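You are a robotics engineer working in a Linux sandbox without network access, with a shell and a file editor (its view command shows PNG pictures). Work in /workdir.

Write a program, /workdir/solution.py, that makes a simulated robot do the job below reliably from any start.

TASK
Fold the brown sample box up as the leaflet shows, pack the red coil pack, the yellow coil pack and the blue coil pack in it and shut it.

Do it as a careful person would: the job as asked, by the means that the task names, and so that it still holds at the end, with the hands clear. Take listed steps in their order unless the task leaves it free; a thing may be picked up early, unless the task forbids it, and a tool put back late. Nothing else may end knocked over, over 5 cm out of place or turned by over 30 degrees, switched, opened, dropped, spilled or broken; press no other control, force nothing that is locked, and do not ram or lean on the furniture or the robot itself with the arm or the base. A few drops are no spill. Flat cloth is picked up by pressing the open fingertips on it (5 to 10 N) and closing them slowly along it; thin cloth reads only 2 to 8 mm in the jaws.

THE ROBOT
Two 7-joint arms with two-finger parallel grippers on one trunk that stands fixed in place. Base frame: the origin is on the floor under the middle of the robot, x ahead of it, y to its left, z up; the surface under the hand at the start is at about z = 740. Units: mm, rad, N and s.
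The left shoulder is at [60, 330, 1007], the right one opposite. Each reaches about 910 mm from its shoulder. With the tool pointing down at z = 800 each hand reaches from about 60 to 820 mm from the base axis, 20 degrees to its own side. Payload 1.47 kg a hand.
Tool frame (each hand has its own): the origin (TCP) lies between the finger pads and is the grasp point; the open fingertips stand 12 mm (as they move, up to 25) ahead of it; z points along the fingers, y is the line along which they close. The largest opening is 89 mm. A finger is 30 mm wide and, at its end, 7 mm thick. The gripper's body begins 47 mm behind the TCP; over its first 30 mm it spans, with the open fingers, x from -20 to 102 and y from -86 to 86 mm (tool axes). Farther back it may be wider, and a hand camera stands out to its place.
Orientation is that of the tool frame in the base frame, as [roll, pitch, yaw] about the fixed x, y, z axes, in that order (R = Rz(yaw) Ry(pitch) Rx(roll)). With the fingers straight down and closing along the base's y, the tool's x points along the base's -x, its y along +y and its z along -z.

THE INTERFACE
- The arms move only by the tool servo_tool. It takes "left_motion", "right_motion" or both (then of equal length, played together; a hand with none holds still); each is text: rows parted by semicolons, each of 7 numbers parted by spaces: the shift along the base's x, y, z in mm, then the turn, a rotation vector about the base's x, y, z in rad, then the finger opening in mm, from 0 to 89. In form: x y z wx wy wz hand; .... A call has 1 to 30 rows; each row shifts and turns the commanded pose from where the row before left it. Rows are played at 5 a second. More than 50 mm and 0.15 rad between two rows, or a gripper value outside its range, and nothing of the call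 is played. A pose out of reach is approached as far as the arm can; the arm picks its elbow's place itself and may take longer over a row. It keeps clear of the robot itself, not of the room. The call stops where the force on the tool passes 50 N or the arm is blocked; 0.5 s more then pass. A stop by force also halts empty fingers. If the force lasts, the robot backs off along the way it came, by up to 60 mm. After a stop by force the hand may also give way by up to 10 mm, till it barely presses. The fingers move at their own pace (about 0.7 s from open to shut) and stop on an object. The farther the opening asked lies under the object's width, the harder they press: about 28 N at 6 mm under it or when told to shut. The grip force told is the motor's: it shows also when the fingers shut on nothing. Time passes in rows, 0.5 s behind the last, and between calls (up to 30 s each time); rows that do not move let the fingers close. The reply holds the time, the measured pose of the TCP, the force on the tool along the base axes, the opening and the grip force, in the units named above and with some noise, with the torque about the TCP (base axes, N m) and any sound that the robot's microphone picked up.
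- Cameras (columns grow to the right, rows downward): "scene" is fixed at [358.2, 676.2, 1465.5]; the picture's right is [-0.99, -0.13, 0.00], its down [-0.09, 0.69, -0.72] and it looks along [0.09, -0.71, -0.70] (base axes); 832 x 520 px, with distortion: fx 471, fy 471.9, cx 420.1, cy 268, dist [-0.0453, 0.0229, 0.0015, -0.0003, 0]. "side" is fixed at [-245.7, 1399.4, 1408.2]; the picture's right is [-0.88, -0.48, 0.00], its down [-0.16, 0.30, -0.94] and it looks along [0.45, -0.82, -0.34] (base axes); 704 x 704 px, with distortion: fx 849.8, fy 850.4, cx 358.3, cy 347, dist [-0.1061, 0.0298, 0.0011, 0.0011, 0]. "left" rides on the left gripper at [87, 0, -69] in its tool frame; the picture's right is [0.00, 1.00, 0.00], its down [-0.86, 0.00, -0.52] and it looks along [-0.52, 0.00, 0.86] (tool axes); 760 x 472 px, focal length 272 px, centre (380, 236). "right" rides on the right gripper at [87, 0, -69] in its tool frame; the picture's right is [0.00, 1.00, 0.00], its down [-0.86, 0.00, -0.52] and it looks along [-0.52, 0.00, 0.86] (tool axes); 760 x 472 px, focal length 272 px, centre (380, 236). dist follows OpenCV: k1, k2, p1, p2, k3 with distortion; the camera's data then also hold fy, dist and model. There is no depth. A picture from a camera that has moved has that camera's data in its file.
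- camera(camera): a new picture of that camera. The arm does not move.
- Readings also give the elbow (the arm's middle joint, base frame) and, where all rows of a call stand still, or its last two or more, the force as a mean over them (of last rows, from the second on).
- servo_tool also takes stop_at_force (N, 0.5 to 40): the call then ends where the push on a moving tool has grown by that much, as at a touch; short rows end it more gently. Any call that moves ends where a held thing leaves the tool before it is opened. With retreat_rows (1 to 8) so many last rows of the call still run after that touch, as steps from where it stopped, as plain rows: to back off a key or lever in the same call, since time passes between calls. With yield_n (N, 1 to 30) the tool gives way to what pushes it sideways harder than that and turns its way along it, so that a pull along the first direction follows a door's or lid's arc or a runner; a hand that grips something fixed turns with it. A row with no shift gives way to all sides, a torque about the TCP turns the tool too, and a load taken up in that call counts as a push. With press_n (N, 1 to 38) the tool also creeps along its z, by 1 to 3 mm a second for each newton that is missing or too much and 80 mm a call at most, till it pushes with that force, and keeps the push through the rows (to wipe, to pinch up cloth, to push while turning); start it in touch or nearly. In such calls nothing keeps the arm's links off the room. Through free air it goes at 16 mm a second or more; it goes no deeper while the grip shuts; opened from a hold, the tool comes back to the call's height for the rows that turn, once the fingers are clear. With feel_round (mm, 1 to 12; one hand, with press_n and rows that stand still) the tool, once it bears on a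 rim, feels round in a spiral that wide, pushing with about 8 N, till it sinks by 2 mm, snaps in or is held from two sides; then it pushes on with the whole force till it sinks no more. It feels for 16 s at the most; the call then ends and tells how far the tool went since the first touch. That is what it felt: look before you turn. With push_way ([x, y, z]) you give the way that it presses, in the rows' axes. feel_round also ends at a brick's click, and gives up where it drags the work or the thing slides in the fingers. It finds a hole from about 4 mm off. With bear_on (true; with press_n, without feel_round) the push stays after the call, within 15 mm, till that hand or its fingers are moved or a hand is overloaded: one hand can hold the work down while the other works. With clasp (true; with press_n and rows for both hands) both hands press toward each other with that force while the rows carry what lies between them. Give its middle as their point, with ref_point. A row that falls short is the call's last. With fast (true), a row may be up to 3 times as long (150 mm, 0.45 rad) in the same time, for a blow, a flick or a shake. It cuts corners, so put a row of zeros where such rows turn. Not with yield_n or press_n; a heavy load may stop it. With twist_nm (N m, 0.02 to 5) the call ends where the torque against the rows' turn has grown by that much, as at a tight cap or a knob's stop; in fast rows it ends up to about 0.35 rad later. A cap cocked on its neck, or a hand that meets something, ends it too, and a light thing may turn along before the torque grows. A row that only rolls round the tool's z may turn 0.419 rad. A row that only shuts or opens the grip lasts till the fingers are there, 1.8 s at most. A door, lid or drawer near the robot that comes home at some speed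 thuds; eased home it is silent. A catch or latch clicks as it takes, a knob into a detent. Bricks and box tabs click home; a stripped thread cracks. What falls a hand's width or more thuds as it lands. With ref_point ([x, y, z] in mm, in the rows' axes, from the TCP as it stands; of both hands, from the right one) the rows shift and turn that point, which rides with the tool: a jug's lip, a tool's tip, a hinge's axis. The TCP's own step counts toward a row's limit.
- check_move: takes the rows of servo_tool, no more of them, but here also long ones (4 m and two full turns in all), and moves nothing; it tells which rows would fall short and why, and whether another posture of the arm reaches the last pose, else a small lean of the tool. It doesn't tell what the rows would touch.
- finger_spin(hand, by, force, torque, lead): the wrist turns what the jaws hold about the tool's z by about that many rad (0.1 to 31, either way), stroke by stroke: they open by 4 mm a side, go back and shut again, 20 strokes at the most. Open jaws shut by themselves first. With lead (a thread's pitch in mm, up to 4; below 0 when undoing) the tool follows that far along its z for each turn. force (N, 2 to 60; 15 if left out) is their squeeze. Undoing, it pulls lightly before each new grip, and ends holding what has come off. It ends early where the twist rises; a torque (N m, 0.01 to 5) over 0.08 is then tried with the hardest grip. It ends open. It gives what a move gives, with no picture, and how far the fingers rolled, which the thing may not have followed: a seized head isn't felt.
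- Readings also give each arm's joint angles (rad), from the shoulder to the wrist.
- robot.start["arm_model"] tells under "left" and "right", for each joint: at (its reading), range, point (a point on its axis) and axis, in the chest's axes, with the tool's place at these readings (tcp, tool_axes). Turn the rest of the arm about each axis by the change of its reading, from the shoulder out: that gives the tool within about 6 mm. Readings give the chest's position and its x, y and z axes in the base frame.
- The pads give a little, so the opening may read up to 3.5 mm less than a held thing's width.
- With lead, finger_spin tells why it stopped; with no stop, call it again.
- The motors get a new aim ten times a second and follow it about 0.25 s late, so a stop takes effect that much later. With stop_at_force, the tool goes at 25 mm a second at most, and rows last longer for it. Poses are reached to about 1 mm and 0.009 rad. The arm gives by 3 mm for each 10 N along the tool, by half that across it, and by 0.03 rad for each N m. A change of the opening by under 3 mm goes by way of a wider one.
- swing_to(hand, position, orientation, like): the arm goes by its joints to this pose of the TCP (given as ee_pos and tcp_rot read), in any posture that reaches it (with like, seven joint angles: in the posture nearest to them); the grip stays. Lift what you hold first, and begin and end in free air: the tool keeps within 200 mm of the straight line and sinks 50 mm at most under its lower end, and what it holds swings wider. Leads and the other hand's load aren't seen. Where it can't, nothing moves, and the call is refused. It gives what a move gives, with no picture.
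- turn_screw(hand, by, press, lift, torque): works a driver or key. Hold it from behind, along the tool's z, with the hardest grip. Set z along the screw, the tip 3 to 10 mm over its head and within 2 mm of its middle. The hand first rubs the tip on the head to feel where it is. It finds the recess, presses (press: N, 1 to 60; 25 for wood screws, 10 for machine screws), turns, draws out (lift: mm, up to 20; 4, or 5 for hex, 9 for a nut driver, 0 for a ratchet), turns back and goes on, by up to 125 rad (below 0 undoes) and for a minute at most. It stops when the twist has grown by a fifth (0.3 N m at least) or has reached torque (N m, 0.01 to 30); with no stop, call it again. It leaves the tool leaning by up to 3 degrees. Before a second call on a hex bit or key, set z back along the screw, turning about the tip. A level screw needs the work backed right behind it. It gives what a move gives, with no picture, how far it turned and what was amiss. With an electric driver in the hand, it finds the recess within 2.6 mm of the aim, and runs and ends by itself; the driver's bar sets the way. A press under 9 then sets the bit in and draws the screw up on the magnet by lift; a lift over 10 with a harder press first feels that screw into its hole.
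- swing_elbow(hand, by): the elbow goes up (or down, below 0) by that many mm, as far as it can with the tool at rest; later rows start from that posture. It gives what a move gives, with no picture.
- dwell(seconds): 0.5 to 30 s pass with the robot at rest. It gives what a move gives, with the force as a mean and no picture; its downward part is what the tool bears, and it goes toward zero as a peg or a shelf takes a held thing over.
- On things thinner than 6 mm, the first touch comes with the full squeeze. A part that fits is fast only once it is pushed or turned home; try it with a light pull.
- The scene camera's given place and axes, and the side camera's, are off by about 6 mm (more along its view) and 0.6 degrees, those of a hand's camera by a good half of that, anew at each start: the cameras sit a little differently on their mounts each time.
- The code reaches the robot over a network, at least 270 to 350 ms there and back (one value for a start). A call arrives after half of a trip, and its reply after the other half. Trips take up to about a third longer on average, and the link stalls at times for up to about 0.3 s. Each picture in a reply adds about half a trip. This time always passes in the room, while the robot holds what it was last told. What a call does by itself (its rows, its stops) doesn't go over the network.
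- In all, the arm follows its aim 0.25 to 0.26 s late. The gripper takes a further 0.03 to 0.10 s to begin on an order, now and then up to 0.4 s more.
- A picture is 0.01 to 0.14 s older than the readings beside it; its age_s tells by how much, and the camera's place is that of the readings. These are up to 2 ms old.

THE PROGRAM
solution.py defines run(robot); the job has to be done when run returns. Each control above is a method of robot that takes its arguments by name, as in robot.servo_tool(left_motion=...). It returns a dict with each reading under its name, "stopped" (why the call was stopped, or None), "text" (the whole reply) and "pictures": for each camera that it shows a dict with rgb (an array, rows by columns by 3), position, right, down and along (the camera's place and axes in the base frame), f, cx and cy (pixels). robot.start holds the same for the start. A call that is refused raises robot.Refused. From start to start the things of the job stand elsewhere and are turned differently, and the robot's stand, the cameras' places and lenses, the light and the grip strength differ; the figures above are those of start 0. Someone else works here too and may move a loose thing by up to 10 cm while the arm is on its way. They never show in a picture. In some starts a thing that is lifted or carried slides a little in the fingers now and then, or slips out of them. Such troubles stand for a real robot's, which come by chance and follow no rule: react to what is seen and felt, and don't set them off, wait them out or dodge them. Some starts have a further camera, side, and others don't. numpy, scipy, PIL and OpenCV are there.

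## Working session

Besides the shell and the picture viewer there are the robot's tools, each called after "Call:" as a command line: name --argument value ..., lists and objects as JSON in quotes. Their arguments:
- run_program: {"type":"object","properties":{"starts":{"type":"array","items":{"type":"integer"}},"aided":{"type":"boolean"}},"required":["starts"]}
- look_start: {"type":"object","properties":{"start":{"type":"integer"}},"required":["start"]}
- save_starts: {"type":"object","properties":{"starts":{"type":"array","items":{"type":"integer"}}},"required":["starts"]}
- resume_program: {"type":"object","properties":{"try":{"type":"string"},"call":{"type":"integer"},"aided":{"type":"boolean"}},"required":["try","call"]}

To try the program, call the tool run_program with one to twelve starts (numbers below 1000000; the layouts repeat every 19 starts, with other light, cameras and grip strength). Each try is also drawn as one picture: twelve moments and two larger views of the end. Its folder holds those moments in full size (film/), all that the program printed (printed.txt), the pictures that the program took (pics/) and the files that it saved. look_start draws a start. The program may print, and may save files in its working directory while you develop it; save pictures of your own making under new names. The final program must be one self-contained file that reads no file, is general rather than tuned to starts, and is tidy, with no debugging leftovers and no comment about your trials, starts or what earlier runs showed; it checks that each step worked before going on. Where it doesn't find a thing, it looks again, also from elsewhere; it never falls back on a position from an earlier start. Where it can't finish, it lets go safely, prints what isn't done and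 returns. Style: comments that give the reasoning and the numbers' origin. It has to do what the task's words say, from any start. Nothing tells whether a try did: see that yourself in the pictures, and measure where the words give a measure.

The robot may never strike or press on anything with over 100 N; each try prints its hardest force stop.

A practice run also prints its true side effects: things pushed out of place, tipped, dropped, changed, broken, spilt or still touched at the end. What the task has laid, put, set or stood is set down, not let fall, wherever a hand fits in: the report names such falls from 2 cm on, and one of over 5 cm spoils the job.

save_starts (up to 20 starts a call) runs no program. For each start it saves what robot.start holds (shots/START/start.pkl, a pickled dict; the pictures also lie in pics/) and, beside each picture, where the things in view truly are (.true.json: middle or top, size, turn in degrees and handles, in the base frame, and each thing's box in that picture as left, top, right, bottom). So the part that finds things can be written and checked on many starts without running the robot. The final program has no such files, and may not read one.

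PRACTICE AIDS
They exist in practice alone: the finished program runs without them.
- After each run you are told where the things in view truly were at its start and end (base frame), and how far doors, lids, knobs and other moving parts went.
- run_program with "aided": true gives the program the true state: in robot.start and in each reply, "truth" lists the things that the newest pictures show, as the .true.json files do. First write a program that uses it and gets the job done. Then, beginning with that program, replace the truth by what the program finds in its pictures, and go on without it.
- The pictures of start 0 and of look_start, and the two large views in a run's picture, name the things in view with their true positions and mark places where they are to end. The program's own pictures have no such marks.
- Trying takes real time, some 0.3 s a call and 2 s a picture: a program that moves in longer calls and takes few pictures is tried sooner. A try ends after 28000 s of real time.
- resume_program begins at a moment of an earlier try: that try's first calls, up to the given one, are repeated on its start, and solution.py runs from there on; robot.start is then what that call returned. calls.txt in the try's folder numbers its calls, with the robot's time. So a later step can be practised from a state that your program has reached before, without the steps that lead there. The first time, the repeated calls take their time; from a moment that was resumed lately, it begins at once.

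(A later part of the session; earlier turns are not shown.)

```bash
cd /workdir; tail -c +19900 src/50_job.py | head -c 29000
```

```text
does not come up from the table' % names[0])

    def overbend(self, hand, crease, out, length, yaw, upto, seconds, opening=OPEN):
        """Push a raised panel over to `upto` and keep it there. A crease then springs back to
        about 0.63 of what it was bent beyond 11 degrees. Ends with the pad outside the panel."""
        finger, radius = finger_toward(yaw, out), length - 10.5

        def pad(point, lean, opening):
            return self.pose(point, (yaw, *(lean * out[:2])), opening, finger)

        self.arms.move(**{hand: pad(crease + out * (length + 10) + Z * 90, 3, OPEN)})
        self.arms.place(**{hand: pad(crease + out * (length + 10) + Z * 3, 3, OPEN)})
        # The panel's edge rides on the pad, 10 mm above its end, until the panel is upright.
        up = [pad(crease + out * (length * cos(a) + CARD / 2) + Z * max(3, length * sin(a) - 10.5),
                  3 * (a < 35), np.interp(a, (30, 90), (OPEN, opening)))
              for a in (16, 30, 42, 55, 70, 90)]
        over = [pad(on_panel(crease, out, radius, a), 0, opening) for a in np.linspace(90, upto, 9)[1:]]
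        self.arms.move(step=8, settle=1, **{hand: up + over})
        self.arms.wait(seconds)
        self.arms.move(step=20, **{hand: over[-2::-2] + [pad(crease + out * 20 + Z * radius, 0, opening)]})

    def fold_sides(self):
        self.hold_floor(25)
        if self.box['right side'] == 0:
            self.drag_blank()                 # in case that it was moved as the hand came
            self.hold_floor(25)
        length = SIDE_END - SIDE_U
        for side in ('right', 'left'):
            name, out = side + ' side', SIGN[side] * X
            ears = side + ' front ear', side + ' back ear'
            self.inspect('right', SEE_SIDES, name)
            for _ in range(3):
                if 76 <= self.box[name] <= 91:
                    break
                self.raise_edge('right', [name], SIDE_U * out - 35 * Y, out, length, -90, SEE_SIDES)
                # The ears stop the side at 150 degrees, where they meet the flat walls.
                crease = SIDE_U * out - 68 * Y
                self.overbend('right', crease, out, length, -90, 165, 7)
                # A side that leans inward jams its ear; the other finger stands it up again.
                self.arms.move(step=20, right=[
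                    self.pose(crease + out * u + Z * z, (-90, 0, 0), 50, -finger_toward(-90, out))
                    for u, z in ((-25, 25), (-25, 25), (-6, 25), (1.5, 25), (1.5, 25), (-15, 25))])
                self.box.update({name: 82.0, **dict.fromkeys(ears, -20.0)})
                self.inspect('right', SEE_SIDES, name, ears[0])
                self.box[ears[1]] = self.box[ears[0]]         # both were pushed back alike
            if not 76 <= self.box[name] <= 91:
                raise Failed('the %s does not stay up' % name)

    def fold_ears(self, hand, end, viewpoint):
        """Sweep each ear in with one finger and pinch it flat on its side, which the other finger
        backs. From there it springs back to a right angle."""
        along, yaw = (-1, -90) if end == 'front' else (1, 90)
        # Places of the sweeping pad, as (u, v, opening), round the crease at (86.5, 88).
        sweep = [(125, 130, 0), (95, 132, 25), (70, 126, 50), (52, 112, 65), (46, 95, 65),
                 (48, 80, 60), (52, 66, 50)]
        pinch = [(52, 64, 37), (63, 62, 26), *[(74, 62, 14.5)] * 4, (63, 62, 26), (52, 66, 37),
                 (48, 85, 41), (48, 112, 41)]
        for side in ('right', 'left'):
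            name, s = '%s %s ear' % (side, end), SIGN[side]

            def pad(u, v, opening, z=14):
                # The elbow folds no further with the wrist 260 mm from the shoulder; nearer than
                # that the hand leans, which moves the wrist by 4.7 mm a degree.
                tip = s * u, along * v, z
                near = 260 - np.linalg.norm(placed(tip, self.place)[:2] - SHOULDER[hand])
                return self.pose(tip, (yaw, np.clip(near / 4.7, 0, 18), 0), opening,
                                 finger_toward(yaw, -s * X))

            for _ in range(3):
                if self.box[name] > 65:
                    break
                self.arms.move(**{hand: pad(150, 126, 0, 90)})
                self.arms.place(**{hand: pad(150, 126, 0)})
                for places in (sweep, pinch):
                    self.arms.move(step=8, **{hand: [pad(*place) for place in places]})
                self.box.update({name: 86.0, side + ' side': 88.0})
                self.inspect(hand, viewpoint, side + ' side', name)
            if self.box[name] <= 65:
                raise Failed('the %s does not stay in' % name)

    def fold_front_ears(self):
        self.hold_floor(25)
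        self.fold_ears('right', 'front', SEE_SIDES)

    def fold_front_wall(self):
        """Stand the front wall up against the ears and roll the inner wall over them."""
        creases = 'front wall', 'wall top', 'inner wall'
        begun = creases if self.box['front wall'] > 30 else ()
        self.hold_floor(60, begun)
        self.inspect('right', SEE_FRONT, *(begun or creases[::2]))
        if self.box['front wall'] < 30:
            crease, length = FRONT_V * Y, FRONT_V - INNER_END
            self.raise_edge('right', creases[::2], crease, -Y, length, 0, SEE_FRONT)

            def pad(v, z):
                return self.pose((0, FRONT_V - v, z), (0, 0, -3), OPEN, finger_toward(0, -Y))

            self.arms.move(right=pad(length + 10, 90))
            self.arms.place(right=pad(length + 10, 8))
            self.arms.move(step=10, settle=2, right=[pad(length * cos(a) + CARD / 2, length * sin(a) - 16)
                                                     for a in (18, 30, 42, 55, 70, 80, 90)])
            self.arms.wait(5)
            self.arms.move(step=20, right=[pad(45, 84), pad(110, 110)])
            self.box['front wall'] = 47.0
            self.inspect('right', SEE_FRONT, 'front wall')
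            if self.box['front wall'] < 30:
                raise Failed('the front wall does not come up')
        if self.box['front wall'] < 80:
            self.crease_wall_top()
            self.turn_inner_wall_down()
        for _ in range(3):
            self.box.update(dict.fromkeys(creases, 90.0))
            self.pinch_inner_wall()
            self.inspect('right', SEE_FRONT, 'front wall')
            if self.box['front wall'] < 80:
                raise Failed('the rolled front wall springs open again')
            # Pushing on the wall's top sends both tabs into their slots, each with a click.
            self.arms.move(right=self.pose((0, -84.6, 90), DOWN, 0), settle=2)
            self.arms.place(right=self.pose((0, -84.6, 60), DOWN, 0))
            self.arms.move(step=1.5, stop_at_force=35, right=self.arms.shifted('right', -20 * Z))
            self.arms.move(settle=1, right=self.arms.shifted('right', 40 * Z))
            if self.arms.clicks >= 2:
                break
        else:
            print('The front wall stands, but its tabs were not both heard to click home.')
        self.box.update({name: 90.0 for name in (*creases, 'left side', 'right side')})

    def crease_wall_top(self):
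        """Push the inner wall over with the outer pad, so that it stays leaning over the tray."""
        def pad(point, opening=50):
            return self.pose(point, DOWN, opening, finger_toward(0, -Y))

        def at(angle):
            # Past the level, the finger's 5.5 mm thick end bears with its outer corner.
            return pad(on_inner_wall(angle, 34) + Z * 5.5 * np.tan(np.radians(max(0, angle - 90))))

        self.arms.move(right=pad((0, -190, 120)))
        self.arms.place(right=pad((0, -190, 55)))
        self.arms.move(step=10, settle=1, right=[pad((0, -160, 60)), pad((0, -125, 80)), at(0)])
        for angles in ((15, 30, 45), (60, 75, 90), (100, 110), (120, 130)):
            self.arms.move(step=6, settle=1, right=[at(a) for a in angles])
            if self.arms.force('right')[2] > 18:
                break
        self.arms.wait(5)
        self.arms.move(step=15, settle=1, right=[at(a) for a in (105, 80, 50, 20, -10)]
                       + [pad((0, -140, 90)), pad((0, -165, 90), OPEN)])

    def turn_inner_wall_down(self):
        """The outer pad keeps the front wall up while the inner one, as the hand straightens,
        turns the inner wall down into the tray."""
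        outer = finger_toward(0, -Y)

        def behind(v, z, opening=OPEN):
            return self.pose((0, v, z), (0, 0, -45), opening, outer)

        self.arms.move(right=behind(-165, 70))
        self.arms.place(right=behind(-140, 26))
        self.arms.move(step=8, settle=1, right=[behind(-115, 34), behind(-92.1, 41)])
        self.arms.move(settle=2, right=[behind(-92.1, 41, opening) for opening in (80, 70, 60, 50)])
        for angle, lean, radius in ((70, -33, 33), (85, -24, 33), (100, -16, 34), (115, -10, 36),
                                    (130, -5, 38), (142, -2, 40), (152, 0, 41)):
            point = on_inner_wall(angle, radius)
            opening = (point[1] - FRONT_V + CARD / 2) / cos(lean)
            self.arms.move(step=4, settle=1, right=self.pose(point, (0, 0, lean), opening, -outer))

    def pinch_inner_wall(self):
        """Pinch the inner wall against the ears. The hand rises as it shuts, because the tabs
        jam on the floor if they are dragged down."""
        def astride(opening, z):
            return self.pose((0, FRONT_V - CARD / 2 + max(opening, 10.5) / 2, z), DOWN, opening)

        if self.tip('right')[2] > WALL_TOP:
            self.arms.place(right=astride(30, 70))
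        for _ in range(3):
            self.arms.move(step=3, settle=1, right=astride(30, 10))
            for opening, z in ((23, 11), (16, 14), (10, 17), (0, 19)):
                self.arms.move(step=1.5, settle=1, right=astride(opening, z))
            if self.arms.opening('right') < 14:
                self.arms.move(step=1, settle=1, right=astride(0, 15))
                self.release_wall('right')
                return
            self.arms.move(settle=2, right=astride(30, 19))
        raise Failed('the inner wall does not go down behind the ears')

    def fold_back_ears(self):
        self.pinch_wall('right')
        self.unhold()
        self.inspect('left', SEE_BACK, 'left back ear', 'right back ear')
        self.fold_ears('left', 'back', SEE_BACK)
        self.release_wall('right')
        self.park('right')
        self.unwind('left')

    def fold_back_wall(self):
        """Make the back crease by tipping the tray, so that the lid stays flat on the table for
        its wings and flap. The lid's weight then leaves the tray standing at about 37 degrees."""
        self.pinch_wall('left', ['floor'])
        start = self.box['floor']
        if start < 5 and self.box['y'] > 160:
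            # The right hand is to reach the lid; the rolled front wall has left 100 mm free.
            self.box['y'] = max(150, self.box['y'] - 75)
            self.arms.move(step=10, settle=1, left=self.on_wall(0, 0))
        self.arms.move(step=20, settle=1, left=[self.on_wall(a, 0) for a in np.linspace(start, 92, 20)])
        self.arms.wait(7)
        self.arms.move(settle=1, left=[self.on_wall(a, 0) for a in range(90, 44, -5)])
        self.release_wall('left', 45)
        self.box['floor'] = 37.0
        self.arms.move(settle=2, left=self.pose((0, 300, 240), DOWN, OPEN))
        self.arms.straighten('left')
        self.look(HANDS, ['floor'])
        if self.box['floor'] < 20:
            raise Failed('the back crease does not take')

    def fold_wings_and_flap(self):
        if not self.holding:
            self.arms.move(left=[self.risen('left', 220), self.pose((0, 370, 200), (90, 0, 0), OPEN)])
        self.hold('right', 179, (0, 0, -23), ['left'],
                  lead_in=[(0, -150, 220), (0, 0, 195), (0, 120, 125)])
        length = WING_END - WING_U
        for side in ('right', 'left'):
            name, out = side + ' wing', SIGN[side] * X
            crease, upto = WING_U * out + 270 * Y, 155
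            self.inspect('left', SEE_WINGS, name)
            # A wing that leans out by more than 7 degrees lands on the side instead of inside it.
            for _ in range(4):
                if self.box[name] >= 85:
                    break
                self.raise_edge('left', [name], crease, out, length, 90, SEE_WINGS)
                self.overbend('left', crease, out, length, 90, upto, 6, opening=40)
                self.box[name] = 86.0
                self.inspect('left', SEE_WINGS, name)
                if self.box[name] > 60:
                    upto = min(175, upto + (88 - self.box[name]) / 0.63)
            if self.box[name] < 83:
                raise Failed('the %s does not stay up' % name)
        crease, length = FLAP_V * Y, FLAP_END - FLAP_V
        self.inspect('left', SEE_FLAT_FLAP if self.box['flap'] < 30 else SEE_FLAP, 'flap')
        # The flap is left leaning outward: its spring against the front wall keeps the lid shut.
        upto = 120
        for _ in range(3):
            if self.box['flap'] >= 62:
                break
            self.raise_edge('left', ['flap'], crease, Y, length, 0, SEE_FLAT_FLAP)
            self.overbend('left', crease, Y, length, 0, upto, 6, opening=40)
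            self.box['flap'] = 70.0
            self.inspect('left', SEE_FLAP, 'flap')
            if self.box['flap'] > 50:
                upto += (70 - self.box['flap']) / 0.63
        if self.box['flap'] < 60:
            raise Failed('the flap does not stay up')
        self.arms.move(left=self.pose((0, 400, 240), DOWN, 40))
        self.arms.straighten('left')
        self.unhold()
        self.arms.move(right=[self.pose(p, (0, 0, -23), 0) for p in ((0, 120, 125), (0, 0, 195))])
        self.park('right')

    def lay_tray_down(self):
        if self.box['floor'] > 5:
            self.arms.move(left=self.pose((0, 150, 280), (0, 0, 30), 40))
            self.pinch_wall('left', ['floor'])
            tilt = self.box['floor']
            self.arms.move(step=20, settle=2, left=[self.on_wall(a, 0) for a in np.linspace(tilt, 0, 12)])
            self.release_wall('left')
            self.box.update({'floor': 0.0, 'back wall': tilt - 2})
        self.arms.move(settle=2, left=[self.risen('left', 240), self.pose((0, 100, 300), DOWN, 40)])
        self.look(HANDS, ['floor', 'back wall'])
        if self.box['floor'] > 5:
            raise Failed('the tray does not lie flat')
        self.box['floor'] = 0.0
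        self.park('left')

    # ----- packing

    def seek_pack(self, colour, *likely):
        """Look for a pack from one place over the table after another, the likely ones first.
        The hand is turned so that its picture's long side spans the table's whole depth."""
        for spot in (*likely, (510, -330), (470, -130), (510, -500), (430, 70)):
            self.travel('right', self.pose((0, 0, 280), (-90, 0, 0), OPEN, place=(*spot, 0)))
            packs = [find_pack(self.box, self.view(camera), colour)
                     for camera in ('right', 'scene')]
            # From afar the thin coloured rim is partly lost, so the fit is a rough one.
            packs = [pack for pack in packs if pack and pack.misfit < 22]
            if packs:
                return min(packs, key=lambda pack: pack.misfit)
        raise Failed('the %s pack is not to be seen' % colour)

    @staticmethod
    def over_pack(pack, height, opening, turned=0):
        """Square to a pack, with the tips this high above its top once they are shut on it."""
        top, yaw, lean = pack.pose[:3], pack.pose[3], pack.pose[4:]
        least = bearing('right', top) - 165
        # The wrist, which reaches 700 mm, moves by up to 6.3 mm for each degree of lean.
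        while np.hypot(*lean) > 1 and np.linalg.norm(top[:2] + 6.3 * lean - SHOULDER['right']) > 700:
            lean = 0.9 * lean
        attitude = (least + (yaw - least) % 180 + turned, *lean)
        back = height + tips_ahead(pack.width)
        return np.r_[top - back * tool_axes(attitude)[:, 2], attitude, opening]

    def is_packed(self, pack, v):
        middle, yaw = self.local(pack.pose[:3]), (pack.pose[3] - self.box['yaw'] + 90) % 180 - 90
        return abs(middle[0]) < 16 and abs(middle[1] - v) < 8 and abs(yaw) < 8 and pack.misfit < 4

    def measure_pack(self, colour, pack):
        """Look at a pack from close by until it stays where it was last seen."""
        for _ in range(5):
            self.arms.move(settle=2, right=[self.risen('right', 100), self.over_pack(pack, 92, 70)])
            views = [self.view('right')]
            old, pack = pack, find_pack(self.box, views[0], colour)
            if pack is None:
                pack = self.seek_pack(colour)
            elif np.linalg.norm((pack.pose - old.pose)[:2]) < 12:
                break
        else:
            raise Failed('the %s pack does not lie still' % colour)
        if pack.misfit > 3.5:
            # A pack that has slipped from the fingers may lean on a wall or on another pack.
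            for turned in (90, 180):
                self.arms.move(settle=3, right=self.over_pack(pack, 110, 70, turned))
                views.append(self.view('right'))
            pack = find_leaning_pack(self.box, views, colour, pack.pose)
            if pack is None or pack.misfit > 4:
                raise Failed('the %s pack is not to be seen whole' % colour)
            self.arms.move(settle=2, right=self.over_pack(pack, 92, 70))
        return pack

    def has_moved(self, colour, pack):
        """Just above a pack the fingers hide its middle, but the end near the camera shows."""
        view = self.view('right')
        points = pack_shadow(self.box, view, colour)
        if points is None:
            return True
        miss = block_misses(self.box, view, (points @ WAYS).max(0), pack.pose, pack.width)
        return np.abs(miss[self.arms.axes('right')[:, 0] @ WAYS > 0.5]).max() > 10

    def pick(self, colour, pack):
        """Take a pack by its long sides, and give it as it was last seen. The fingers open less
        on later tries, in case that a neighbour is close."""
        for spare in (12, 12, 6, 3):
            pack = self.measure_pack(colour, pack)
            self.arms.place(right=self.over_pack(pack, 13, pack.width + spare))
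            if spare == 12 and self.has_moved(colour, pack):
                continue
            low = self.over_pack(pack, -GRIP_DEPTH, pack.width + spare)
            if not self.arms.move(step=4, stop_at_force=5, right=low):
                self.arms.grip('right', 0)
                if abs(self.arms.opening('right') - pack.width) < 5:
                    self.carrying = low
                    break
                self.arms.grip('right', max(pack.width, self.arms.opening('right')) + 7)
        return pack

    def put_in(self, v, width):
        """Carry the held pack to its place and set it down. Tells whether it stayed in the hand."""
        high = PACK_WIDTH + PACK_HEIGHT - width - GRIP_DEPTH      # of the tips above its underside

        def over(height):
            return np.r_[self.pose((0, v, height + high), DOWN, width)[:6], 0]

        def carry(*poses, **options):
            for pose in poses:
                for _ in range(3):
                    self.arms.move(carry=True, settle=1, right=pose, **options)
                    slipped = 'held thing left' in self.arms.reading['text']
                    if slipped:
                        self.arms.wait(1)
                    if self.arms.opening('right') < 5:
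                        self.carrying = None
                        return False
                    if abs(self.arms.opening('right') - width) > 6:
                        raise Failed('the pack has turned in the fingers')
                    if not slipped:
                        break
            return True

        clear = WALL_TOP + 15
        lifted = self.risen('right', clear + high)
        if not carry(lifted, np.r_[lifted[:4], 0, 0, 0], over(clear), step=25):
            return False
        self.look(HANDS)
        if not (carry(over(clear), over(WALL_TOP + 5), step=20)
                and carry(over(CARD), step=4, stop_at_force=5)):
            return False
        if self.tip('right')[2] > CARD + high + 15:
            carry(over(clear), step=20)
            raise Failed('the pack does not go down into the box')
        self.carrying = None
        self.arms.grip('right', width + 6)
        self.arms.move(step=20, right=self.risen('right', 70))
        return True

    def pack(self, colour):
        for again in range(5):
            # One that has slipped or sits askew lies near where the hand has stopped.
            likely = [self.arms.tcp('right')[:2] - (0, 60)] if again else []
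            pack = self.pick(colour, self.seek_pack(colour, *likely))
            if self.carrying is None:
                if self.is_packed(pack, PACK_PLACES[colour]):
                    return
                raise Failed('the fingers do not get hold of the %s pack' % colour)
            if self.put_in(PACK_PLACES[colour], pack.width):
                self.arms.move(settle=2, right=self.pose((0, PACK_PLACES[colour], 150), DOWN, OPEN))
                pack = find_pack(self.box, self.look(['right'])[0], colour)
                if pack and self.is_packed(pack, PACK_PLACES[colour]):
                    return
        raise Failed('the %s pack does not get to its place' % colour)

    # ----- shutting

    def is_shut(self):
        self.approach(lambda: {hand: [self.risen(hand, 150), self.pose(SEE_LID[hand], DOWN, OPEN)]
                               for hand in HANDS}, list(CAMERA_SPREAD), ['back wall', 'lid'])
        return self.box['back wall'] > 84 and self.box['lid'] > 85

    def crease_lid(self):
        """The right hand holds the tray while the left one's shut fingers swing the lid up from
        behind, and leaves before the lid comes down on it. The lid springs back to upright."""
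        def behind(back_wall, lid, radius=None, lean=45):
            # The two shut fingers are 12 mm thick, and their corner touches first.
            off = CARD / 2 + 6 * max(0, cos(back_wall + lid - 90 - lean))
            return self.pose(on_lid(back_wall, lid, radius or 158 - lid / 5, off), (0, 0, lean), 0)

        self.is_shut()
        if self.box['lid'] > 25:
            return
        self.pinch_wall('right', ['back wall'], CARD + PACK_HEIGHT + 5)
        start = self.box['back wall']
        self.arms.move(left=[self.pose((0, 380, 260), (0, 0, 30), 0),
                             behind(start - 20, 0, 185), behind(start - 10, 0)])
        self.arms.move(step=20, left=[behind(a, 5) for a in np.linspace(start - 5, 88, 8)])
        self.arms.move(step=15, settle=1, left=[behind(91, a) for a in (5, 15, 25, 30)])
        self.arms.grip('right', 40)
        self.arms.move(step=15, right=[self.on_wall(0, 40, 62), self.pose((0, -250, 120), DOWN, 40)])
        # At 68 degrees the wings are in, and the flap is still 30 mm above the front wall.
        caught = self.arms.move(step=5, stop_at_force=6, left=[
            behind(91, a, lean=min(45, 0.9 * (90 - a))) for a in (40, 50, 60, 68)])
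        self.arms.move(step=20, left=[behind(a, b) for a, b in ((91, 45), (75, 40), (60, 35), (45, 20))])
        self.box.update({'back wall': 53.0, 'lid': 37.0})
        if caught:
            raise Failed('a wing catches on the tray')

    def shut_lid(self):
        """The open left hand sits astride the lid's crease: one finger lowers the lid and the other
        keeps the back wall up. The right hand stops the tray from sliding, then tucks the flap in."""
        def astride(rise, back=0, up=0):
            # The lid rises toward its end by `rise` degrees; the hand leans a little more than
            # that, which takes the back finger below the crease.
            more, gap = np.interp(rise, (20, 45), (6, 12)), CARD / 2 + 0.8
            z = (CARD / 2 - 85 * sin(more) - gap * sin(rise)) / cos(rise)
            return self.pose(on_lid(90, 0, 0, 0) + (0, gap + back, z + up), (0, 0, rise + more), 85,
                             finger_toward(0, Y))

        def ahead(v, z):
            # Leaning by 55 degrees, the shut fingers touch with the upper corner of their ends.
            return self.pose((0, v - 6 * cos(55), z - 6 * sin(55)), (0, 0, -55), 0)

        def on_flap(rise):
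            # Bent to 103 degrees, the flap's edge passes 5 mm inside the front wall.
            _, v, z = on_lid(90, 90 - rise, FLAP_V - LID_V, 0)
            below = min(20, z - WALL_TOP - 12)
            return ahead(v - below * cos(103 - rise) / sin(103 - rise) - CARD / 2, z - below)

        if self.is_shut():
            return
        self.arms.move(left=astride(45, 120, 60), right=ahead(-130, 80))
        self.arms.place(left=astride(45, 100), right=ahead(-106, 38))
        self.arms.move(step=5, settle=1, right=ahead(FRONT_V - CARD / 2 - 0.8, 38))
        self.arms.move(step=10, settle=1, left=astride(45))
        if self.arms.move(step=5, stop_at_force=10, left=[astride(a) for a in (38, 32, 26, 20)]):
            raise Failed('the lid catches on the tray')
        self.arms.move(step=15, right=[ahead(-115, 42), ahead(-115, 88)])
        self.arms.move(step=5, settle=2, right=on_flap(20))
        rises = (17, 14, 12, 10)
        caught = self.arms.move(step=3, stop_at_force=8, left=[astride(a) for a in rises],
                                right=[on_flap(a) for a in rises])
        self.arms.move(step=15, right=ahead(-140, 80))
        if not caught:
            self.arms.move(step=2, stop_at_force=15, left=[astride(5), astride(0), astride(0, up=-10)])
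            self.arms.wait(10)
            self.box.update({'back wall': 90.0, 'lid': 90.0})
        self.arms.move(step=10, left=[self.arms.shifted('left', self.way((0, 4, 10))),
                                      astride(25, 30, 30), astride(45, 120, 60)])
        self.arms.wait(10)
        if not self.is_shut():
            raise Failed('the lid does not stay shut')


def run(robot):
    job = Job(robot)
    steps = [('find the blank', job.survey),
             ('slide the blank to where there is room', job.drag_blank),
             ('fold the sides up', job.fold_sides),
             ('fold the front ears in', job.fold_front_ears),
             ('fold the front wall up and roll it over', job.fold_front_wall),
             ('fold the back ears in', job.fold_back_ears),
             ('fold the back wall up', job.fold_back_wall),
             ('fold the wings and the flap', job.fold_wings_and_flap),
             ('lay the tray down', job.lay_tray_down),
             *[('pack the %s coil pack' % colour, lambda colour=colour: job.pack(colour))
               for colour in PACK_PLACES],
             ('swing the lid over', job.crease_lid),
             ('shut the box', job.shut_lid)]
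    for done, (name, step) in enumerate(steps):
        for _ in range(4):
            try:
                step()
                break
            except (Failed, robot.Refused) as trouble:
                print('Could not %s: %s.' % (name, trouble))
                try:
                    job.let_go()
                except (Failed, robot.Refused) as trouble:
                    print('Could not take the hands away: %s.' % trouble)
        else:
            print('Not done:', '; '.join(name for name, _ in steps[done:]) + '.')
            return
    print('The box is folded, packed and shut.')
```

```bash
cd /workdir; tail -c +48800 src/50_job.py; cat dev/harness.py; ls runs/040_start303; wc runs/040_start303/log.txt
```

```text
# ================= development harness (not part of the final program)
import sys, time, traceback, pickle
_log = open('log.txt', 'w')
_T = {}
def _w(*a):
    print(*a, file=_log, flush=True)
def _short(k): return ''.join(w[0] for w in k.split()) if ' ' in k else k
class _Spy:
    def __init__(s, robot):
        s.r = robot; s.start = robot.start; s.Refused = robot.Refused; s.n = 0; s.t = 0; s.job = None; s.see(robot.start)
    def see(s, r):
        s.t = r.get('t', s.t)
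        for t in r.get('truth', []) or []:
            _T[t['name'].replace('brown sample box', 'box').replace('box ', '')] = dict(t, n=s.n)
    def ang(s):
        return ' '.join('%s=%.0f' % (_short(k), t['now']) for k, t in sorted(_T.items()) if 'now' in t and t['n'] == s.n and abs(t['now']) > 0.6)
    def __getattr__(s, name):
        def call(**kw):
            r = getattr(s.r, name)(**kw); s.n += 1; s.see(r)
            if name != 'camera':
                f = sys._getframe(1); st = []
                while f and len(st) < 2:
                    if f.f_code.co_name not in ('move', 'wait', 'place', 'grip', 'carry'): st.append('%s:%d' % (f.f_code.co_name, f.f_lineno))
                    f = f.f_back
                j = s.job; old = j.arms.reading; j.arms.reading = r; out = ''
                for h in HANDS:
                    if h + '_motion' in kw or kw.get('hand') == h or (name == 'dwell' and j.tip(h)[2] < 200) or h in (j.holding or ()):
                        out += '%s(%.1f,%.1f,%.1f) F(%.1f,%.1f,%.1f) o%.0f ' % (h[0], *j.tip(h), *(turn(Z, -j.box['yaw']) @ j.arms.force(h)), j.arms.opening(h)) + 'J[%s] ' % ' '.join('%.0f' % a for a in np.degrees(r[h + '_joint angles']))
                j.arms.reading = old
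                extra = [l for l in r['text'].split('\n') if not l.startswith(('left_', 'right_', 'chest', 't:', 'left joints', 'right joints', 'stops so far'))]
                _w('  %d t%.0f %s %s| %s %s' % (s.n, s.t, st[0], out, s.ang(), ('! ' + ' | '.join(extra)[:170]) if extra else ''))
            return r
        return call
def _place_error(job, spy):
    M = {'back wall': (0, 91.7), 'front wall': (0, -91.6), 'left side': (-86.5, 0), 'right side': (86.5, 0), 'lid': (0, 139.1), 'flap': (0, 312.1)}
    F = panel_frames(job.box); e = []
    for k, m in M.items():
        k2 = 'lid flap' if k == 'flap' else k
        if k2 in _T and _T[k2]['n'] == spy.n:
            e.append(turn(Z, -job.box['yaw']) @ (F[k][0] @ (*m, 1.5) + F[k][1] - _T[k2]['pivot']))
    return 'err u%.1f v%.1f yaw%.1f' % (*np.mean(e, 0)[:2], job.box['yaw'] - _T['box']['yaw']) if e else ''
_run = run
def run(robot):
    spy = _Spy(robot)
    init, look, survey = Job.__init__, Job.look, Job.survey
    def _init(j, r): spy.job = j; init(j, r)
    def _look(j, cameras, creases=()):
        try: views = look(j, cameras, creases)
        except Failed: _w('LOOK FAILED', spy.n, spy.ang()); pickle.dump({k: v for k, v in j.box.items() if k != 'table'}, open('box_%03d.pkl' % spy.n, 'wb')); raise
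        _w('LOOK %d t%.0f %s (%.1f %.1f %.1f) %s %s %s | %s' % (spy.n, spy.t, ''.join(v.camera[0] for v in views), *j.place, agreement(j.box, views), _place_error(j, spy), ' '.join('%s=%.1f' % (_short(k), j.box[k]) for k in creases), spy.ang()))
        pickle.dump({k: v for k, v in j.box.items() if k != 'table'}, open('box_%03d.pkl' % spy.n, 'wb'))
        return views
    def _survey(j):
        survey(j); _w('SURVEY', np.round(j.place, 1), _place_error(j, spy), *[np.round(j.box[c], 2) for c in CAMERA_SPREAD], 'workable', is_workable(j.place, j.room), work_place(j.room))
        pickle.dump({k: v for k, v in j.box.items() if k != 'table'}, open('box_%03d.pkl' % spy.n, 'wb')); cv2.imwrite('table.png', j.box['table'] * 255); cv2.imwrite('room.png', np.clip(128 + 4 * j.room, 0, 255).astype(np.uint8))
    Job.__init__, Job.look, Job.survey = _init, _look, _survey
    global find_pack, find_leaning_pack
    fp, fl = find_pack, find_leaning_pack
    def _say(p, cam, colour):
        t = _T.get(colour + ' coil pack')
        _w('PACK', spy.n, cam, colour, p and '(%.0f %.0f %.0f) z%.0f lean %.0f %.0f local %s w%.0f m%.1f' % (*p.pose[[0, 1, 3, 2, 4, 5]], np.round(spy.job.local(p.pose[:3])[:2]), p.width, p.misfit), t and (t['centre'], t.get('yaw'), t.get('tilt')))
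        return p
    def find_pack(state, view, colour): return _say(fp(state, view, colour), view.camera, colour)
    def find_leaning_pack(state, views, colour, guess): return _say(fl(state, views, colour, guess), 'LEAN', colour)
    hm = Job.has_moved
    def _hm(j, colour, pack):
        bm = block_misses; got = []
        def spy_bm(*a): got.append(bm(*a)); return got[-1]
        globals()['block_misses'] = spy_bm
        r = hm(j, colour, pack); globals()['block_misses'] = bm
        _w('MOVED?', spy.n, colour, r, got and np.round(got[0][j.arms.axes('right')[:, 0] @ WAYS > 0.5][::2]))
        return r
    Job.has_moved = _hm
    fi = Failed.__init__
    def _fi(s, *a): _w('FAILED', *a); fi(s, *a)
    Failed.__init__ = _fi
    try: _run(spy)
    except Exception: traceback.print_exc(file=_log); _log.flush(); raise
    print('t=%.0f' % spy.t, spy.ang()); _w('END t=%.0f' % spy.t, spy.ang())
box_024.pkl
box_027.pkl
box_041.pkl
box_048.pkl
box_054.pkl
box_065.pkl
box_075.pkl
box_077.pkl
box_093.pkl
box_103.pkl
box_111.pkl
box_119.pkl
box_125.pkl
box_131.pkl
box_146.pkl
box_157.pkl
box_166.pkl
box_220.pkl
box_226.pkl
box_264.pkl
box_277.pkl
box_283.pkl
box_320.pkl
box_361.pkl
box_367.pkl
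box_403.pkl
calls.txt
film
film.png
log.txt
pics
printed.txt
room.png
solution.py
table.png
  396 11644 75162 runs/040_start303/log.txt
```

```bash
cd /workdir; sed -e 's/J\[[^]]*\]//g' runs/040_start303/log.txt | awk 'NR>=1' | grep -n -E "SURVEY|LOOK|FAILED" | cut -c1-220; sed -e 's/J\[[^]]*\]//g' runs/040_start303/log.txt | awk '$1>=167 && $1<=225' | cut -c1-230
```

```text
12:SURVEY [370.1  84.1 -18.6] err u-0.3 v1.6 yaw-0.6 [ 0.19 -0.44  0.65  3.92 -0.18  9.29  0.45 -0.   -0.  ] [ 0.12  0.25 -0.31  1.46  0.14  8.13  0.91  0.48 -0.02] [-0.15 -0.29 -0.15  3.76  1.23 -5.66  1.   -0.41  0.25]
14:LOOK 27 t56 lr (370.2 84.4 -18.5) (270, 2) err u-0.2 v1.7 yaw-0.5  | 
27:LOOK 41 t84 lr (384.1 128.7 -0.1) (421, 6) err u0.1 v1.8 yaw-0.1  | 
33:LOOK 48 t96 rl (384.6 128.1 -0.3) (342, 6) err u0.6 v1.3 yaw-0.3  | 
39:LOOK 54 t108 r (384.4 128.2 -0.2) (185, 4) err u0.3 v1.5 yaw-0.2 rs=0.4 | 
50:LOOK 65 t129 r (383.4 127.7 -0.8) (179, 5) err u-0.0 v1.5 yaw0.2 rs=21.3 | rs=20
60:LOOK 75 t157 r (383.9 127.8 -0.9) (175, 2) err u0.2 v1.6 yaw0.1 rs=84.2 rfe=-13.0 | rbe=-12 rfe=-12 rs=83
62:LOOK 77 t160 r (384.0 127.6 -0.9) (173, 2) err u0.2 v1.4 yaw0.1 ls=0.1 | rbe=-12 rfe=-12 rs=83
78:LOOK 93 t187 r (386.3 127.8 -0.1) (182, 4) err u0.1 v1.6 yaw-0.1 ls=22.1 | ls=21 rbe=-12 rfe=-12 rs=83
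88:LOOK 103 t214 r (386.0 127.5 0.1) (167, 3) err u-0.2 v1.1 yaw0.1 ls=89.6 lfe=-38.6 | lbe=-38 lfe=-38 ls=89 rbe=-12 rfe=-12 rs=83
96:LOOK 111 t233 r (385.6 127.8 0.1) (169, 2) err u-0.0 v1.2 yaw0.1 rs=87.4 rfe=90.8 | lbe=-38 lfe=-38 ls=89 rbe=-12 rfe=85 rs=87
104:LOOK 119 t251 r (385.7 128.0 0.1) (163, 2) err u0.2 v1.4 yaw0.1 ls=90.5 lfe=89.2 | lbe=-37 lfe=85 ls=90 rbe=-12 rfe=85 rs=87
109:LOOK 125 t259 rl (383.0 128.1 -0.0) (309, 15) err u0.5 v1.5 yaw-0.0  | lbe=-37 lfe=84 ls=90 rbe=-12 rfe=84 rs=86
115:LOOK 131 t273 r (383.5 128.0 0.0) (215, 2) err u0.2 v1.4 yaw0.0 fw=0.2 iw=0.8 | lbe=-37 lfe=84 ls=90 rbe=-12 rfe=84 rs=86
130:LOOK 146 t298 r (384.2 128.3 -0.2) (211, 3) err u0.5 v1.5 yaw-0.2 fw=2.6 iw=11.2 | iw=8 lbe=-37 lfe=84 ls=90 rbe=-12 rfe=84 rs=86 wt=8
141:LOOK 157 t320 r (384.7 128.3 -0.3) (205, 2) err u0.2 v1.8 yaw-0.3 fw=11.8 iw=15.2 | fw=10 iw=9 lbe=-37 lfe=85 ls=89 rbe=-12 rfe=84 rs=86 wt=9
150:LOOK 166 t342 r (384.9 128.4 -0.3) (170, 0) err u0.3 v1.9 yaw-0.3 fw=44.7 | fw=42 iw=10 lbe=-37 lfe=85 ls=88 rbe=-12 rfe=85 rs=85 wt=10
192:FAILED the inner wall does not go down behind the ears
204:LOOK 220 t449 rl (384.5 125.6 -1.0) (327, 4) err u0.8 v1.1 yaw-0.0 fw=54.7 wt=4.1 iw=89.4 | fw=52 iw=59 lbe=-37 lfe=87 ls=90 rbe=-12 rfe=85 rs=87 wt=35
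210:LOOK 226 t464 r (384.5 127.7 -0.8) (193, 0) err u-0.1 v3.2 yaw0.2 fw=54.1 wt=3.3 iw=89.2 | fw=52 iw=59 lbe=-37 lfe=87 ls=90 rbe=-12 rfe=85 rs=87 wt=35
248:LOOK 264 t536 r (385.6 127.6 -1.2) (183, 18) err u-0.2 v2.3 yaw-0.2 fw=51.4 | fw=52 iw=64 lbe=-37 lfe=86 ls=89 rbe=-12 rfe=85 rs=87 wt=44
249:FAILED the rolled front wall springs open again
261:LOOK 277 t565 rl (385.5 126.2 -1.5) (346, 1) err u0.5 v0.8 yaw-0.5 fw=53.4 wt=18.1 iw=91.1 | fw=52 iw=64 lbe=-37 lfe=86 ls=89 rbe=-12 rfe=85 rs=87 wt=44
267:LOOK 283 t581 r (385.9 127.6 -1.3) (169, 1) err u0.1 v2.2 yaw-0.3 fw=53.6 wt=18.8 iw=89.8 | fw=52 iw=64 lbe=-37 lfe=86 ls=89 rbe=-12 rfe=85 rs=87 wt=44
304:LOOK 320 t651 r (386.6 127.9 -1.8) (191, 1) err u-1.0 v2.3 yaw0.2 fw=89.9 | fw=90 iw=108 lbe=-37 lfe=90 ls=88 rbe=-12 rfe=90 rs=88 wt=70
333:FAILED the inner wall does not go down behind the ears
345:LOOK 361 t731 rl (388.2 126.6 -2.0) (325, 6) err u0.6 v1.0 yaw-0.0 fw=52.4 wt=19.3 iw=90.8 | fw=51 iw=65 lbe=-37 lfe=88 ls=92 rbe=-12 rfe=85 rs=87 wt=44
351:LOOK 367 t747 r (388.1 128.1 -1.9) (178, 2) err u-0.3 v2.5 yaw0.1 fw=53.0 wt=19.7 iw=89.6 | fw=51 iw=65 lbe=-37 lfe=88 ls=92 rbe=-12 rfe=85 rs=87 wt=44
387:LOOK 403 t816 r (389.2 129.0 -2.3) (177, 19) err u0.0 v2.5 yaw-0.3 fw=51.7 | fw=52 iw=65 lbe=-37 lfe=88 ls=91 rbe=-12 rfe=85 rs=87 wt=44
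388:FAILED the rolled front wall springs open again
  167 t345 crease_wall_top:1209 l(1.3,59.3,9.3) F(-3.0,4.2,32.0) o0  r(0.0,-163.5,118.8) F(0.6,0.1,-0.4) o50  | fw=42 iw=10 lbe=-37 lfe=85 ls=88 rbe=-12 rfe=85 rs=85 wt=10 
  168 t346 crease_wall_top:1210 l(1.3,59.3,9.3) F(-2.9,4.8,33.0) o0  r(0.4,-164.5,53.3) F(-0.8,0.4,-0.2) o50  | fw=42 iw=10 lbe=-37 lfe=85 ls=88 rbe=-12 rfe=85 rs=85 wt=10 
  169 t348 crease_wall_top:1210 l(1.4,59.2,9.3) F(-4.0,3.4,33.0) o0  r(-0.1,-164.8,55.3) F(0.3,-0.3,0.2) o50  | fw=42 iw=10 lbe=-37 lfe=85 ls=88 rbe=-12 rfe=85 rs=85 wt=10 
  170 t351 crease_wall_top:1211 l(1.4,59.2,9.3) F(-3.3,3.6,32.2) o0  r(-2.0,-64.9,91.4) F(0.2,-1.8,0.1) o50  | fw=82 iw=12 lbe=-37 lfe=89 ls=88 rbe=-12 rfe=88 rs=85 wt=13 
  171 t354 crease_wall_top:1213 l(1.5,59.1,9.3) F(-2.7,3.0,31.5) o0  r(-1.7,-37.6,82.0) F(0.6,-2.8,0.6) o51  | fw=91 iw=22 lbe=-37 lfe=90 ls=88 rbe=-12 rfe=91 rs=85 wt=24 
  172 t356 crease_wall_top:1213 l(1.5,59.1,9.3) F(-3.2,4.3,32.1) o0  r(-1.7,-22.0,55.8) F(0.3,-2.2,1.9) o51  | fw=91 iw=24 lbe=-37 lfe=92 ls=87 rbe=-12 rfe=96 rs=85 wt=62 
  173 t358 crease_wall_top:1213 l(1.6,59.2,9.3) F(-2.6,2.6,32.0) o0  r(-1.8,-22.1,45.9) F(1.1,-0.3,3.1) o50  | fw=91 iw=25 lbe=-37 lfe=93 ls=88 rbe=-12 rfe=96 rs=87 wt=75 
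  174 t359 crease_wall_top:1213 l(1.6,59.1,9.3) F(-3.3,2.4,32.5) o0  r(-2.1,-27.7,37.7) F(0.5,0.8,2.5) o50  | fw=90 iw=24 lbe=-37 lfe=92 ls=89 rbe=-12 rfe=93 rs=89 wt=87 
  175 t365 crease_wall_top:1216 l(1.7,59.1,9.3) F(-4.3,2.3,32.1) o0  r(-2.0,-28.2,37.1) F(0.2,0.7,2.8) o50  | fw=88 iw=23 lbe=-37 lfe=89 ls=89 rbe=-12 rfe=90 rs=89 wt=92 
  176 t369 crease_wall_top:1217 l(1.8,59.0,9.3) F(-2.2,2.1,32.5) o0  r(-2.2,-119.0,90.5) F(0.0,-0.1,-0.2) o89  | fw=51 iw=10 lbe=-37 lfe=87 ls=89 rbe=-12 rfe=85 rs=87 wt=52 
  177 t371 turn_inner_wall_down:1228 l(1.7,59.0,9.3) F(-2.7,2.3,32.2) o0  r(-1.8,-131.9,101.9) F(-0.1,-0.1,0.2) o89  | fw=51 iw=10 lbe=-37 lfe=87 ls=89 rbe=-12 rfe=85 rs=87 wt=52 
  178 t372 turn_inner_wall_down:1229 l(1.8,59.0,9.3) F(-2.2,2.2,32.2) o0  r(-0.6,-107.4,57.7) F(-0.4,-0.0,0.0) o89  | fw=51 iw=10 lbe=-37 lfe=87 ls=89 rbe=-12 rfe=85 rs=87 wt=52 
  179 t374 turn_inner_wall_down:1229 l(1.8,59.0,9.3) F(-2.9,1.3,31.3) o0  r(-0.7,-108.6,58.0) F(-0.8,-0.1,0.3) o89  | fw=51 iw=10 lbe=-37 lfe=87 ls=89 rbe=-12 rfe=85 rs=87 wt=52 
  180 t375 turn_inner_wall_down:1229 l(1.9,59.0,8.9) F(-2.9,2.5,31.8) o0  r(0.2,-108.5,58.1) F(0.1,-0.2,-0.1) o89  | fw=51 iw=10 lbe=-37 lfe=87 ls=89 rbe=-12 rfe=85 rs=87 wt=52 
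  181 t378 turn_inner_wall_down:1230 l(1.9,59.0,8.9) F(-2.9,1.7,31.4) o0  r(-0.2,-62.7,71.3) F(0.9,-2.4,-1.7) o89  | fw=90 iw=10 lbe=-37 lfe=90 ls=89 rbe=-12 rfe=93 rs=85 wt=52 
  182 t380 turn_inner_wall_down:1231 l(2.0,59.1,8.9) F(-1.0,3.4,33.2) o0  r(0.0,-76.0,58.0) F(-0.4,-4.6,-0.2) o50  | fw=91 iw=10 lbe=-37 lfe=96 ls=89 rbe=-12 rfe=94 rs=85 wt=51 
  183 t381 turn_inner_wall_down:1236 l(2.0,59.1,8.9) F(-3.1,2.6,32.3) o0  r(-0.2,-74.3,52.8) F(-0.5,-3.4,-0.8) o47  | fw=90 iw=12 lbe=-37 lfe=91 ls=89 rbe=-12 rfe=94 rs=86 wt=59 
  184 t383 turn_inner_wall_down:1236 l(2.0,59.1,8.9) F(-2.3,2.8,31.4) o0  r(-0.3,-76.6,46.6) F(-1.8,-6.5,0.8) o55  | fw=79 iw=14 lbe=-37 lfe=89 ls=89 rbe=-12 rfe=88 rs=86 wt=54 
  185 t385 turn_inner_wall_down:1236 l(2.1,59.2,8.9) F(-3.5,2.6,31.7) o0  r(0.1,-74.8,43.0) F(-4.5,-9.1,9.7) o54  | fw=81 iw=16 lbe=-37 lfe=89 ls=89 rbe=-12 rfe=88 rs=86 wt=59 
  186 t387 turn_inner_wall_down:1236 l(2.1,59.2,8.9) F(-2.5,2.7,31.3) o0  r(0.1,-74.1,40.3) F(-5.3,-7.1,15.0) o53  | fw=82 iw=17 lbe=-37 lfe=89 ls=89 rbe=-12 rfe=89 rs=86 wt=63 
  187 t388 turn_inner_wall_down:1236 l(2.1,59.2,8.9) F(-1.9,2.0,30.6) o0  r(0.1,-72.8,36.3) F(-5.8,-5.0,17.8) o53  | fw=84 iw=18 lbe=-37 lfe=89 ls=89 rbe=-12 rfe=89 rs=86 wt=68 
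  188 t390 turn_inner_wall_down:1236 l(2.2,59.2,8.9) F(-1.9,2.9,30.6) o0  r(0.6,-72.7,31.3) F(-3.7,-1.9,15.8) o53  | fw=84 iw=19 lbe=-37 lfe=89 ls=89 rbe=-12 rfe=89 rs=86 wt=73 
  189 t391 turn_inner_wall_down:1236 l(2.2,59.2,8.9) F(-2.0,2.2,31.7) o0  r(0.7,-74.6,27.3) F(-4.8,-1.4,17.2) o53  | fw=83 iw=22 lbe=-37 lfe=89 ls=89 rbe=-12 rfe=89 rs=86 wt=76 
  190 t393 pinch_inner_wall:1247 l(2.2,59.2,8.9) F(-1.5,2.3,31.6) o0  r(0.7,-74.3,22.8) F(-3.4,-2.6,15.8) o53  | fw=83 iw=25 lbe=-37 lfe=89 ls=89 rbe=-12 rfe=89 rs=87 wt=79 
  191 t394 pinch_inner_wall:1249 l(2.2,59.2,8.9) F(-2.8,3.3,29.4) o0  r(0.7,-75.6,21.9) F(-3.6,1.8,14.2) o53  | fw=81 iw=25 lbe=-37 lfe=89 ls=89 rbe=-12 rfe=89 rs=88 wt=81 
  192 t396 pinch_inner_wall:1249 l(2.3,59.1,8.9) F(-2.4,1.9,31.1) o0  r(0.8,-79.1,21.6) F(0.9,6.9,2.4) o53  | fw=77 iw=28 lbe=-37 lfe=89 ls=89 rbe=-12 rfe=89 rs=89 wt=82 
  193 t398 pinch_inner_wall:1249 l(2.2,58.6,8.9) F(-3.6,0.6,32.0) o0  r(0.0,-82.3,20.6) F(3.2,9.2,0.2) o52  | fw=74 iw=39 lbe=-37 lfe=89 ls=90 rbe=-12 rfe=89 rs=90 wt=76 
  194 t399 pinch_inner_wall:1249 l(2.2,58.5,8.9) F(-2.8,0.9,31.8) o0  r(-0.3,-84.6,20.1) F(2.8,6.2,-0.5) o51  | fw=72 iw=55 lbe=-37 lfe=88 ls=90 lid=-1 rbe=-12 rfe=88 rs=90 wt=64 
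  195 t401 pinch_inner_wall:1254 l(2.5,58.3,9.1) F(-2.7,1.2,31.7) o0  r(0.1,-78.6,21.8) F(1.3,-1.8,0.3) o51  | fw=80 iw=60 lbe=-37 lfe=89 ls=90 rbe=-12 rfe=89 rs=88 wt=51 
  196 t402 pinch_inner_wall:1247 l(2.6,58.4,9.1) F(-1.8,1.1,29.0) o0  r(0.0,-77.1,17.7) F(-2.3,-4.3,10.0) o51  | fw=83 iw=68 lbe=-37 lfe=89 ls=90 rbe=-12 rfe=89 rs=87 wt=47 
  197 t404 pinch_inner_wall:1249 l(2.6,58.4,9.1) F(-2.0,0.5,31.9) o0  r(0.1,-80.6,15.8) F(1.2,-1.0,6.1) o50  | fw=80 iw=79 lbe=-37 lfe=89 ls=90 rbe=-12 rfe=88 rs=87 wt=42 
  198 t406 pinch_inner_wall:1249 l(2.6,58.4,9.1) F(-2.2,0.5,31.8) o0  r(-0.1,-82.1,17.5) F(2.4,5.6,-0.9) o48  | fw=78 iw=86 lbe=-37 lfe=89 ls=90 rbe=-12 rfe=88 rs=87 wt=34 
  199 t408 pinch_inner_wall:1249 l(2.5,58.0,9.2) F(-2.8,-0.6,32.4) o0  r(-0.7,-82.7,18.3) F(2.6,8.9,0.4) o47  | bw=1 fw=77 iw=89 lbe=-37 lfe=89 ls=90 rbe=-12 rfe=88 rs=87 wt=31 
  200 t409 pinch_inner_wall:1249 l(2.5,57.7,9.5) F(-3.5,0.4,32.1) o0  r(-0.7,-82.9,20.2) F(3.0,8.2,0.0) o47  | bw=1 fw=77 iw=90 lbe=-37 lfe=89 ls=90 rbe=-12 rfe=88 rs=87 wt=30 
  201 t410 pinch_inner_wall:1254 l(2.0,57.5,9.2) F(-2.6,-1.0,31.5) o0  r(-0.7,-80.6,19.2) F(-0.9,-2.8,0.5) o47  | bw=1 fw=80 iw=92 lbe=-37 lfe=89 ls=90 rbe=-12 rfe=89 rs=87 wt=25 
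  202 t412 pinch_inner_wall:1247 l(2.1,57.6,9.1) F(-2.6,-0.5,30.5) o0  r(-0.7,-80.2,16.0) F(-4.1,-4.6,8.3) o48  | fw=82 iw=96 lbe=-37 lfe=89 ls=90 rbe=-12 rfe=89 rs=87 wt=24 
  203 t414 pinch_inner_wall:1249 l(2.1,57.6,9.1) F(-2.5,0.5,30.9) o0  r(-0.6,-81.9,15.1) F(-2.0,-2.6,3.1) o47  | fw=80 iw=99 lbe=-37 lfe=89 ls=90 rbe=-12 rfe=88 rs=87 wt=24 
  204 t416 pinch_inner_wall:1249 l(2.1,57.5,9.2) F(-1.5,-0.1,31.0) o0  r(-0.6,-82.6,16.8) F(-0.0,4.2,0.1) o46  | fw=79 iw=100 lbe=-37 lfe=89 ls=90 rbe=-12 rfe=88 rs=87 wt=21 
  205 t418 pinch_inner_wall:1249 l(2.2,57.3,9.4) F(-2.5,-0.9,32.1) o0  r(-0.2,-82.6,18.9) F(2.4,8.8,0.1) o46  | bw=1 fw=78 iw=100 lbe=-37 lfe=89 ls=90 rbe=-12 rfe=88 rs=87 wt=20 
  206 t419 pinch_inner_wall:1249 l(2.2,57.1,9.5) F(-2.4,-1.4,32.4) o0  r(-0.4,-82.9,19.9) F(2.1,8.6,0.2) o46  | bw=1 fw=78 iw=101 lbe=-37 lfe=89 ls=90 rbe=-12 rfe=88 rs=88 wt=20 
  207 t420 pinch_inner_wall:1254 l(2.2,57.0,9.4) F(-1.9,-2.3,30.7) o0  r(-0.3,-80.7,18.6) F(-0.9,-2.5,-0.5) o45  | bw=1 fw=82 iw=103 lbe=-37 lfe=89 ls=90 rbe=-12 rfe=89 rs=88 wt=15 
  208 t422 let_go:963 l(2.2,57.1,9.2) F(-2.1,-1.2,31.1) o0  r(-0.2,-78.8,22.6) F(0.3,-1.9,-1.0) o57  | fw=77 iw=60 lbe=-37 lfe=89 ls=90 rbe=-12 rfe=88 rs=87 wt=33 
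  209 t424 let_go:967 l(2.2,57.2,9.2) F(-1.8,-0.3,31.1) o0  r(-0.3,-77.8,83.5) F(-0.4,0.7,0.0) o57  | fw=52 iw=59 lbe=-37 lfe=87 ls=90 rbe=-12 rfe=85 rs=87 wt=35 
  210 t426 unhold:909 l(-4.8,57.3,27.3) F(0.4,0.9,0.4) o0  | fw=52 iw=59 lbe=-37 lfe=87 ls=90 rbe=-12 rfe=85 rs=87 wt=35 
  211 t427 unhold:911 l(-4.2,57.2,79.9) F(-0.2,-0.6,-0.1) o0  | fw=52 iw=59 lbe=-37 lfe=87 ls=90 rbe=-12 rfe=85 rs=87 wt=35 
  212 t429 unwind:940 l(-3.6,59.0,199.3) F(0.2,0.1,0.3) o0  | fw=52 iw=59 lbe=-37 lfe=87 ls=90 rbe=-12 rfe=85 rs=87 wt=35 
  213 t433 travel:948 l(-0.0,401.1,278.0) F(-0.6,0.1,0.6) o40  | fw=52 iw=59 lbe=-37 lfe=87 ls=90 rbe=-12 rfe=85 rs=87 wt=35 
  214 t435 straighten:592 l(-0.1,401.1,278.2) F(-0.1,-0.5,-0.7) o40  | fw=52 iw=59 lbe=-37 lfe=87 ls=90 rbe=-12 rfe=85 rs=87 wt=35 
  215 t437 unwind:940 r(-4.1,-78.8,201.1) F(-0.4,-0.0,-0.5) o57  | fw=52 iw=59 lbe=-37 lfe=87 ls=90 rbe=-12 rfe=85 rs=87 wt=35 
  216 t440 travel:948 r(-0.4,-360.0,281.0) F(0.2,-0.1,0.0) o40  | fw=52 iw=59 lfe=87 rbe=-12 rfe=85 wt=35 
  217 t444 hold_floor:915 r(0.5,-90.1,116.0) F(0.2,0.4,-0.7) o88  | fw=52 iw=59 lbe=-37 lfe=87 ls=90 rbe=-12 rfe=85 rs=87 wt=35 
  218 t449 approach:832 l(-1.6,59.2,80.2) F(-1.2,0.7,0.3) o0  | fw=52 iw=59 lbe=-37 lfe=87 ls=90 rbe=-12 rfe=85 rs=87 wt=35 
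  221 t454 hold:885 l(-1.5,61.5,47.0) F(0.6,-0.7,-0.4) o0  | fw=52 iw=59 lbe=-37 lfe=87 ls=90 rbe=-12 rfe=85 rs=87 wt=35 
  222 t457 hold:886 l(-0.1,60.1,10.0) F(-0.4,0.5,1.7) o0  | fw=52 iw=59 lbe=-37 lfe=87 ls=90 rbe=-12 rfe=85 rs=87 wt=35 ! stopped in row 11 (left hand): the force on the tool changed by as much as was asked; the commanded pose now
  223 t459 hold:889 l(0.1,60.1,9.2) F(-10.3,-0.2,31.0) o0  | fw=52 iw=59 lbe=-37 lfe=87 ls=90 rbe=-12 rfe=85 rs=87 wt=35 
  224 t460 hold:892 l(0.3,60.2,9.2) F(-6.9,0.4,30.7) o0  | fw=52 iw=59 lbe=-37 lfe=87 ls=90 rbe=-12 rfe=85 rs=87 wt=35 
  225 t464 inspect:824 l(0.4,60.2,9.2) F(-5.1,0.4,29.4) o0  r(-1.2,-130.6,151.2) F(0.5,0.1,-0.1) o88  | fw=52 iw=59 lbe=-37 lfe=87 ls=90 rbe=-12 rfe=85 rs=87 wt=35 
```

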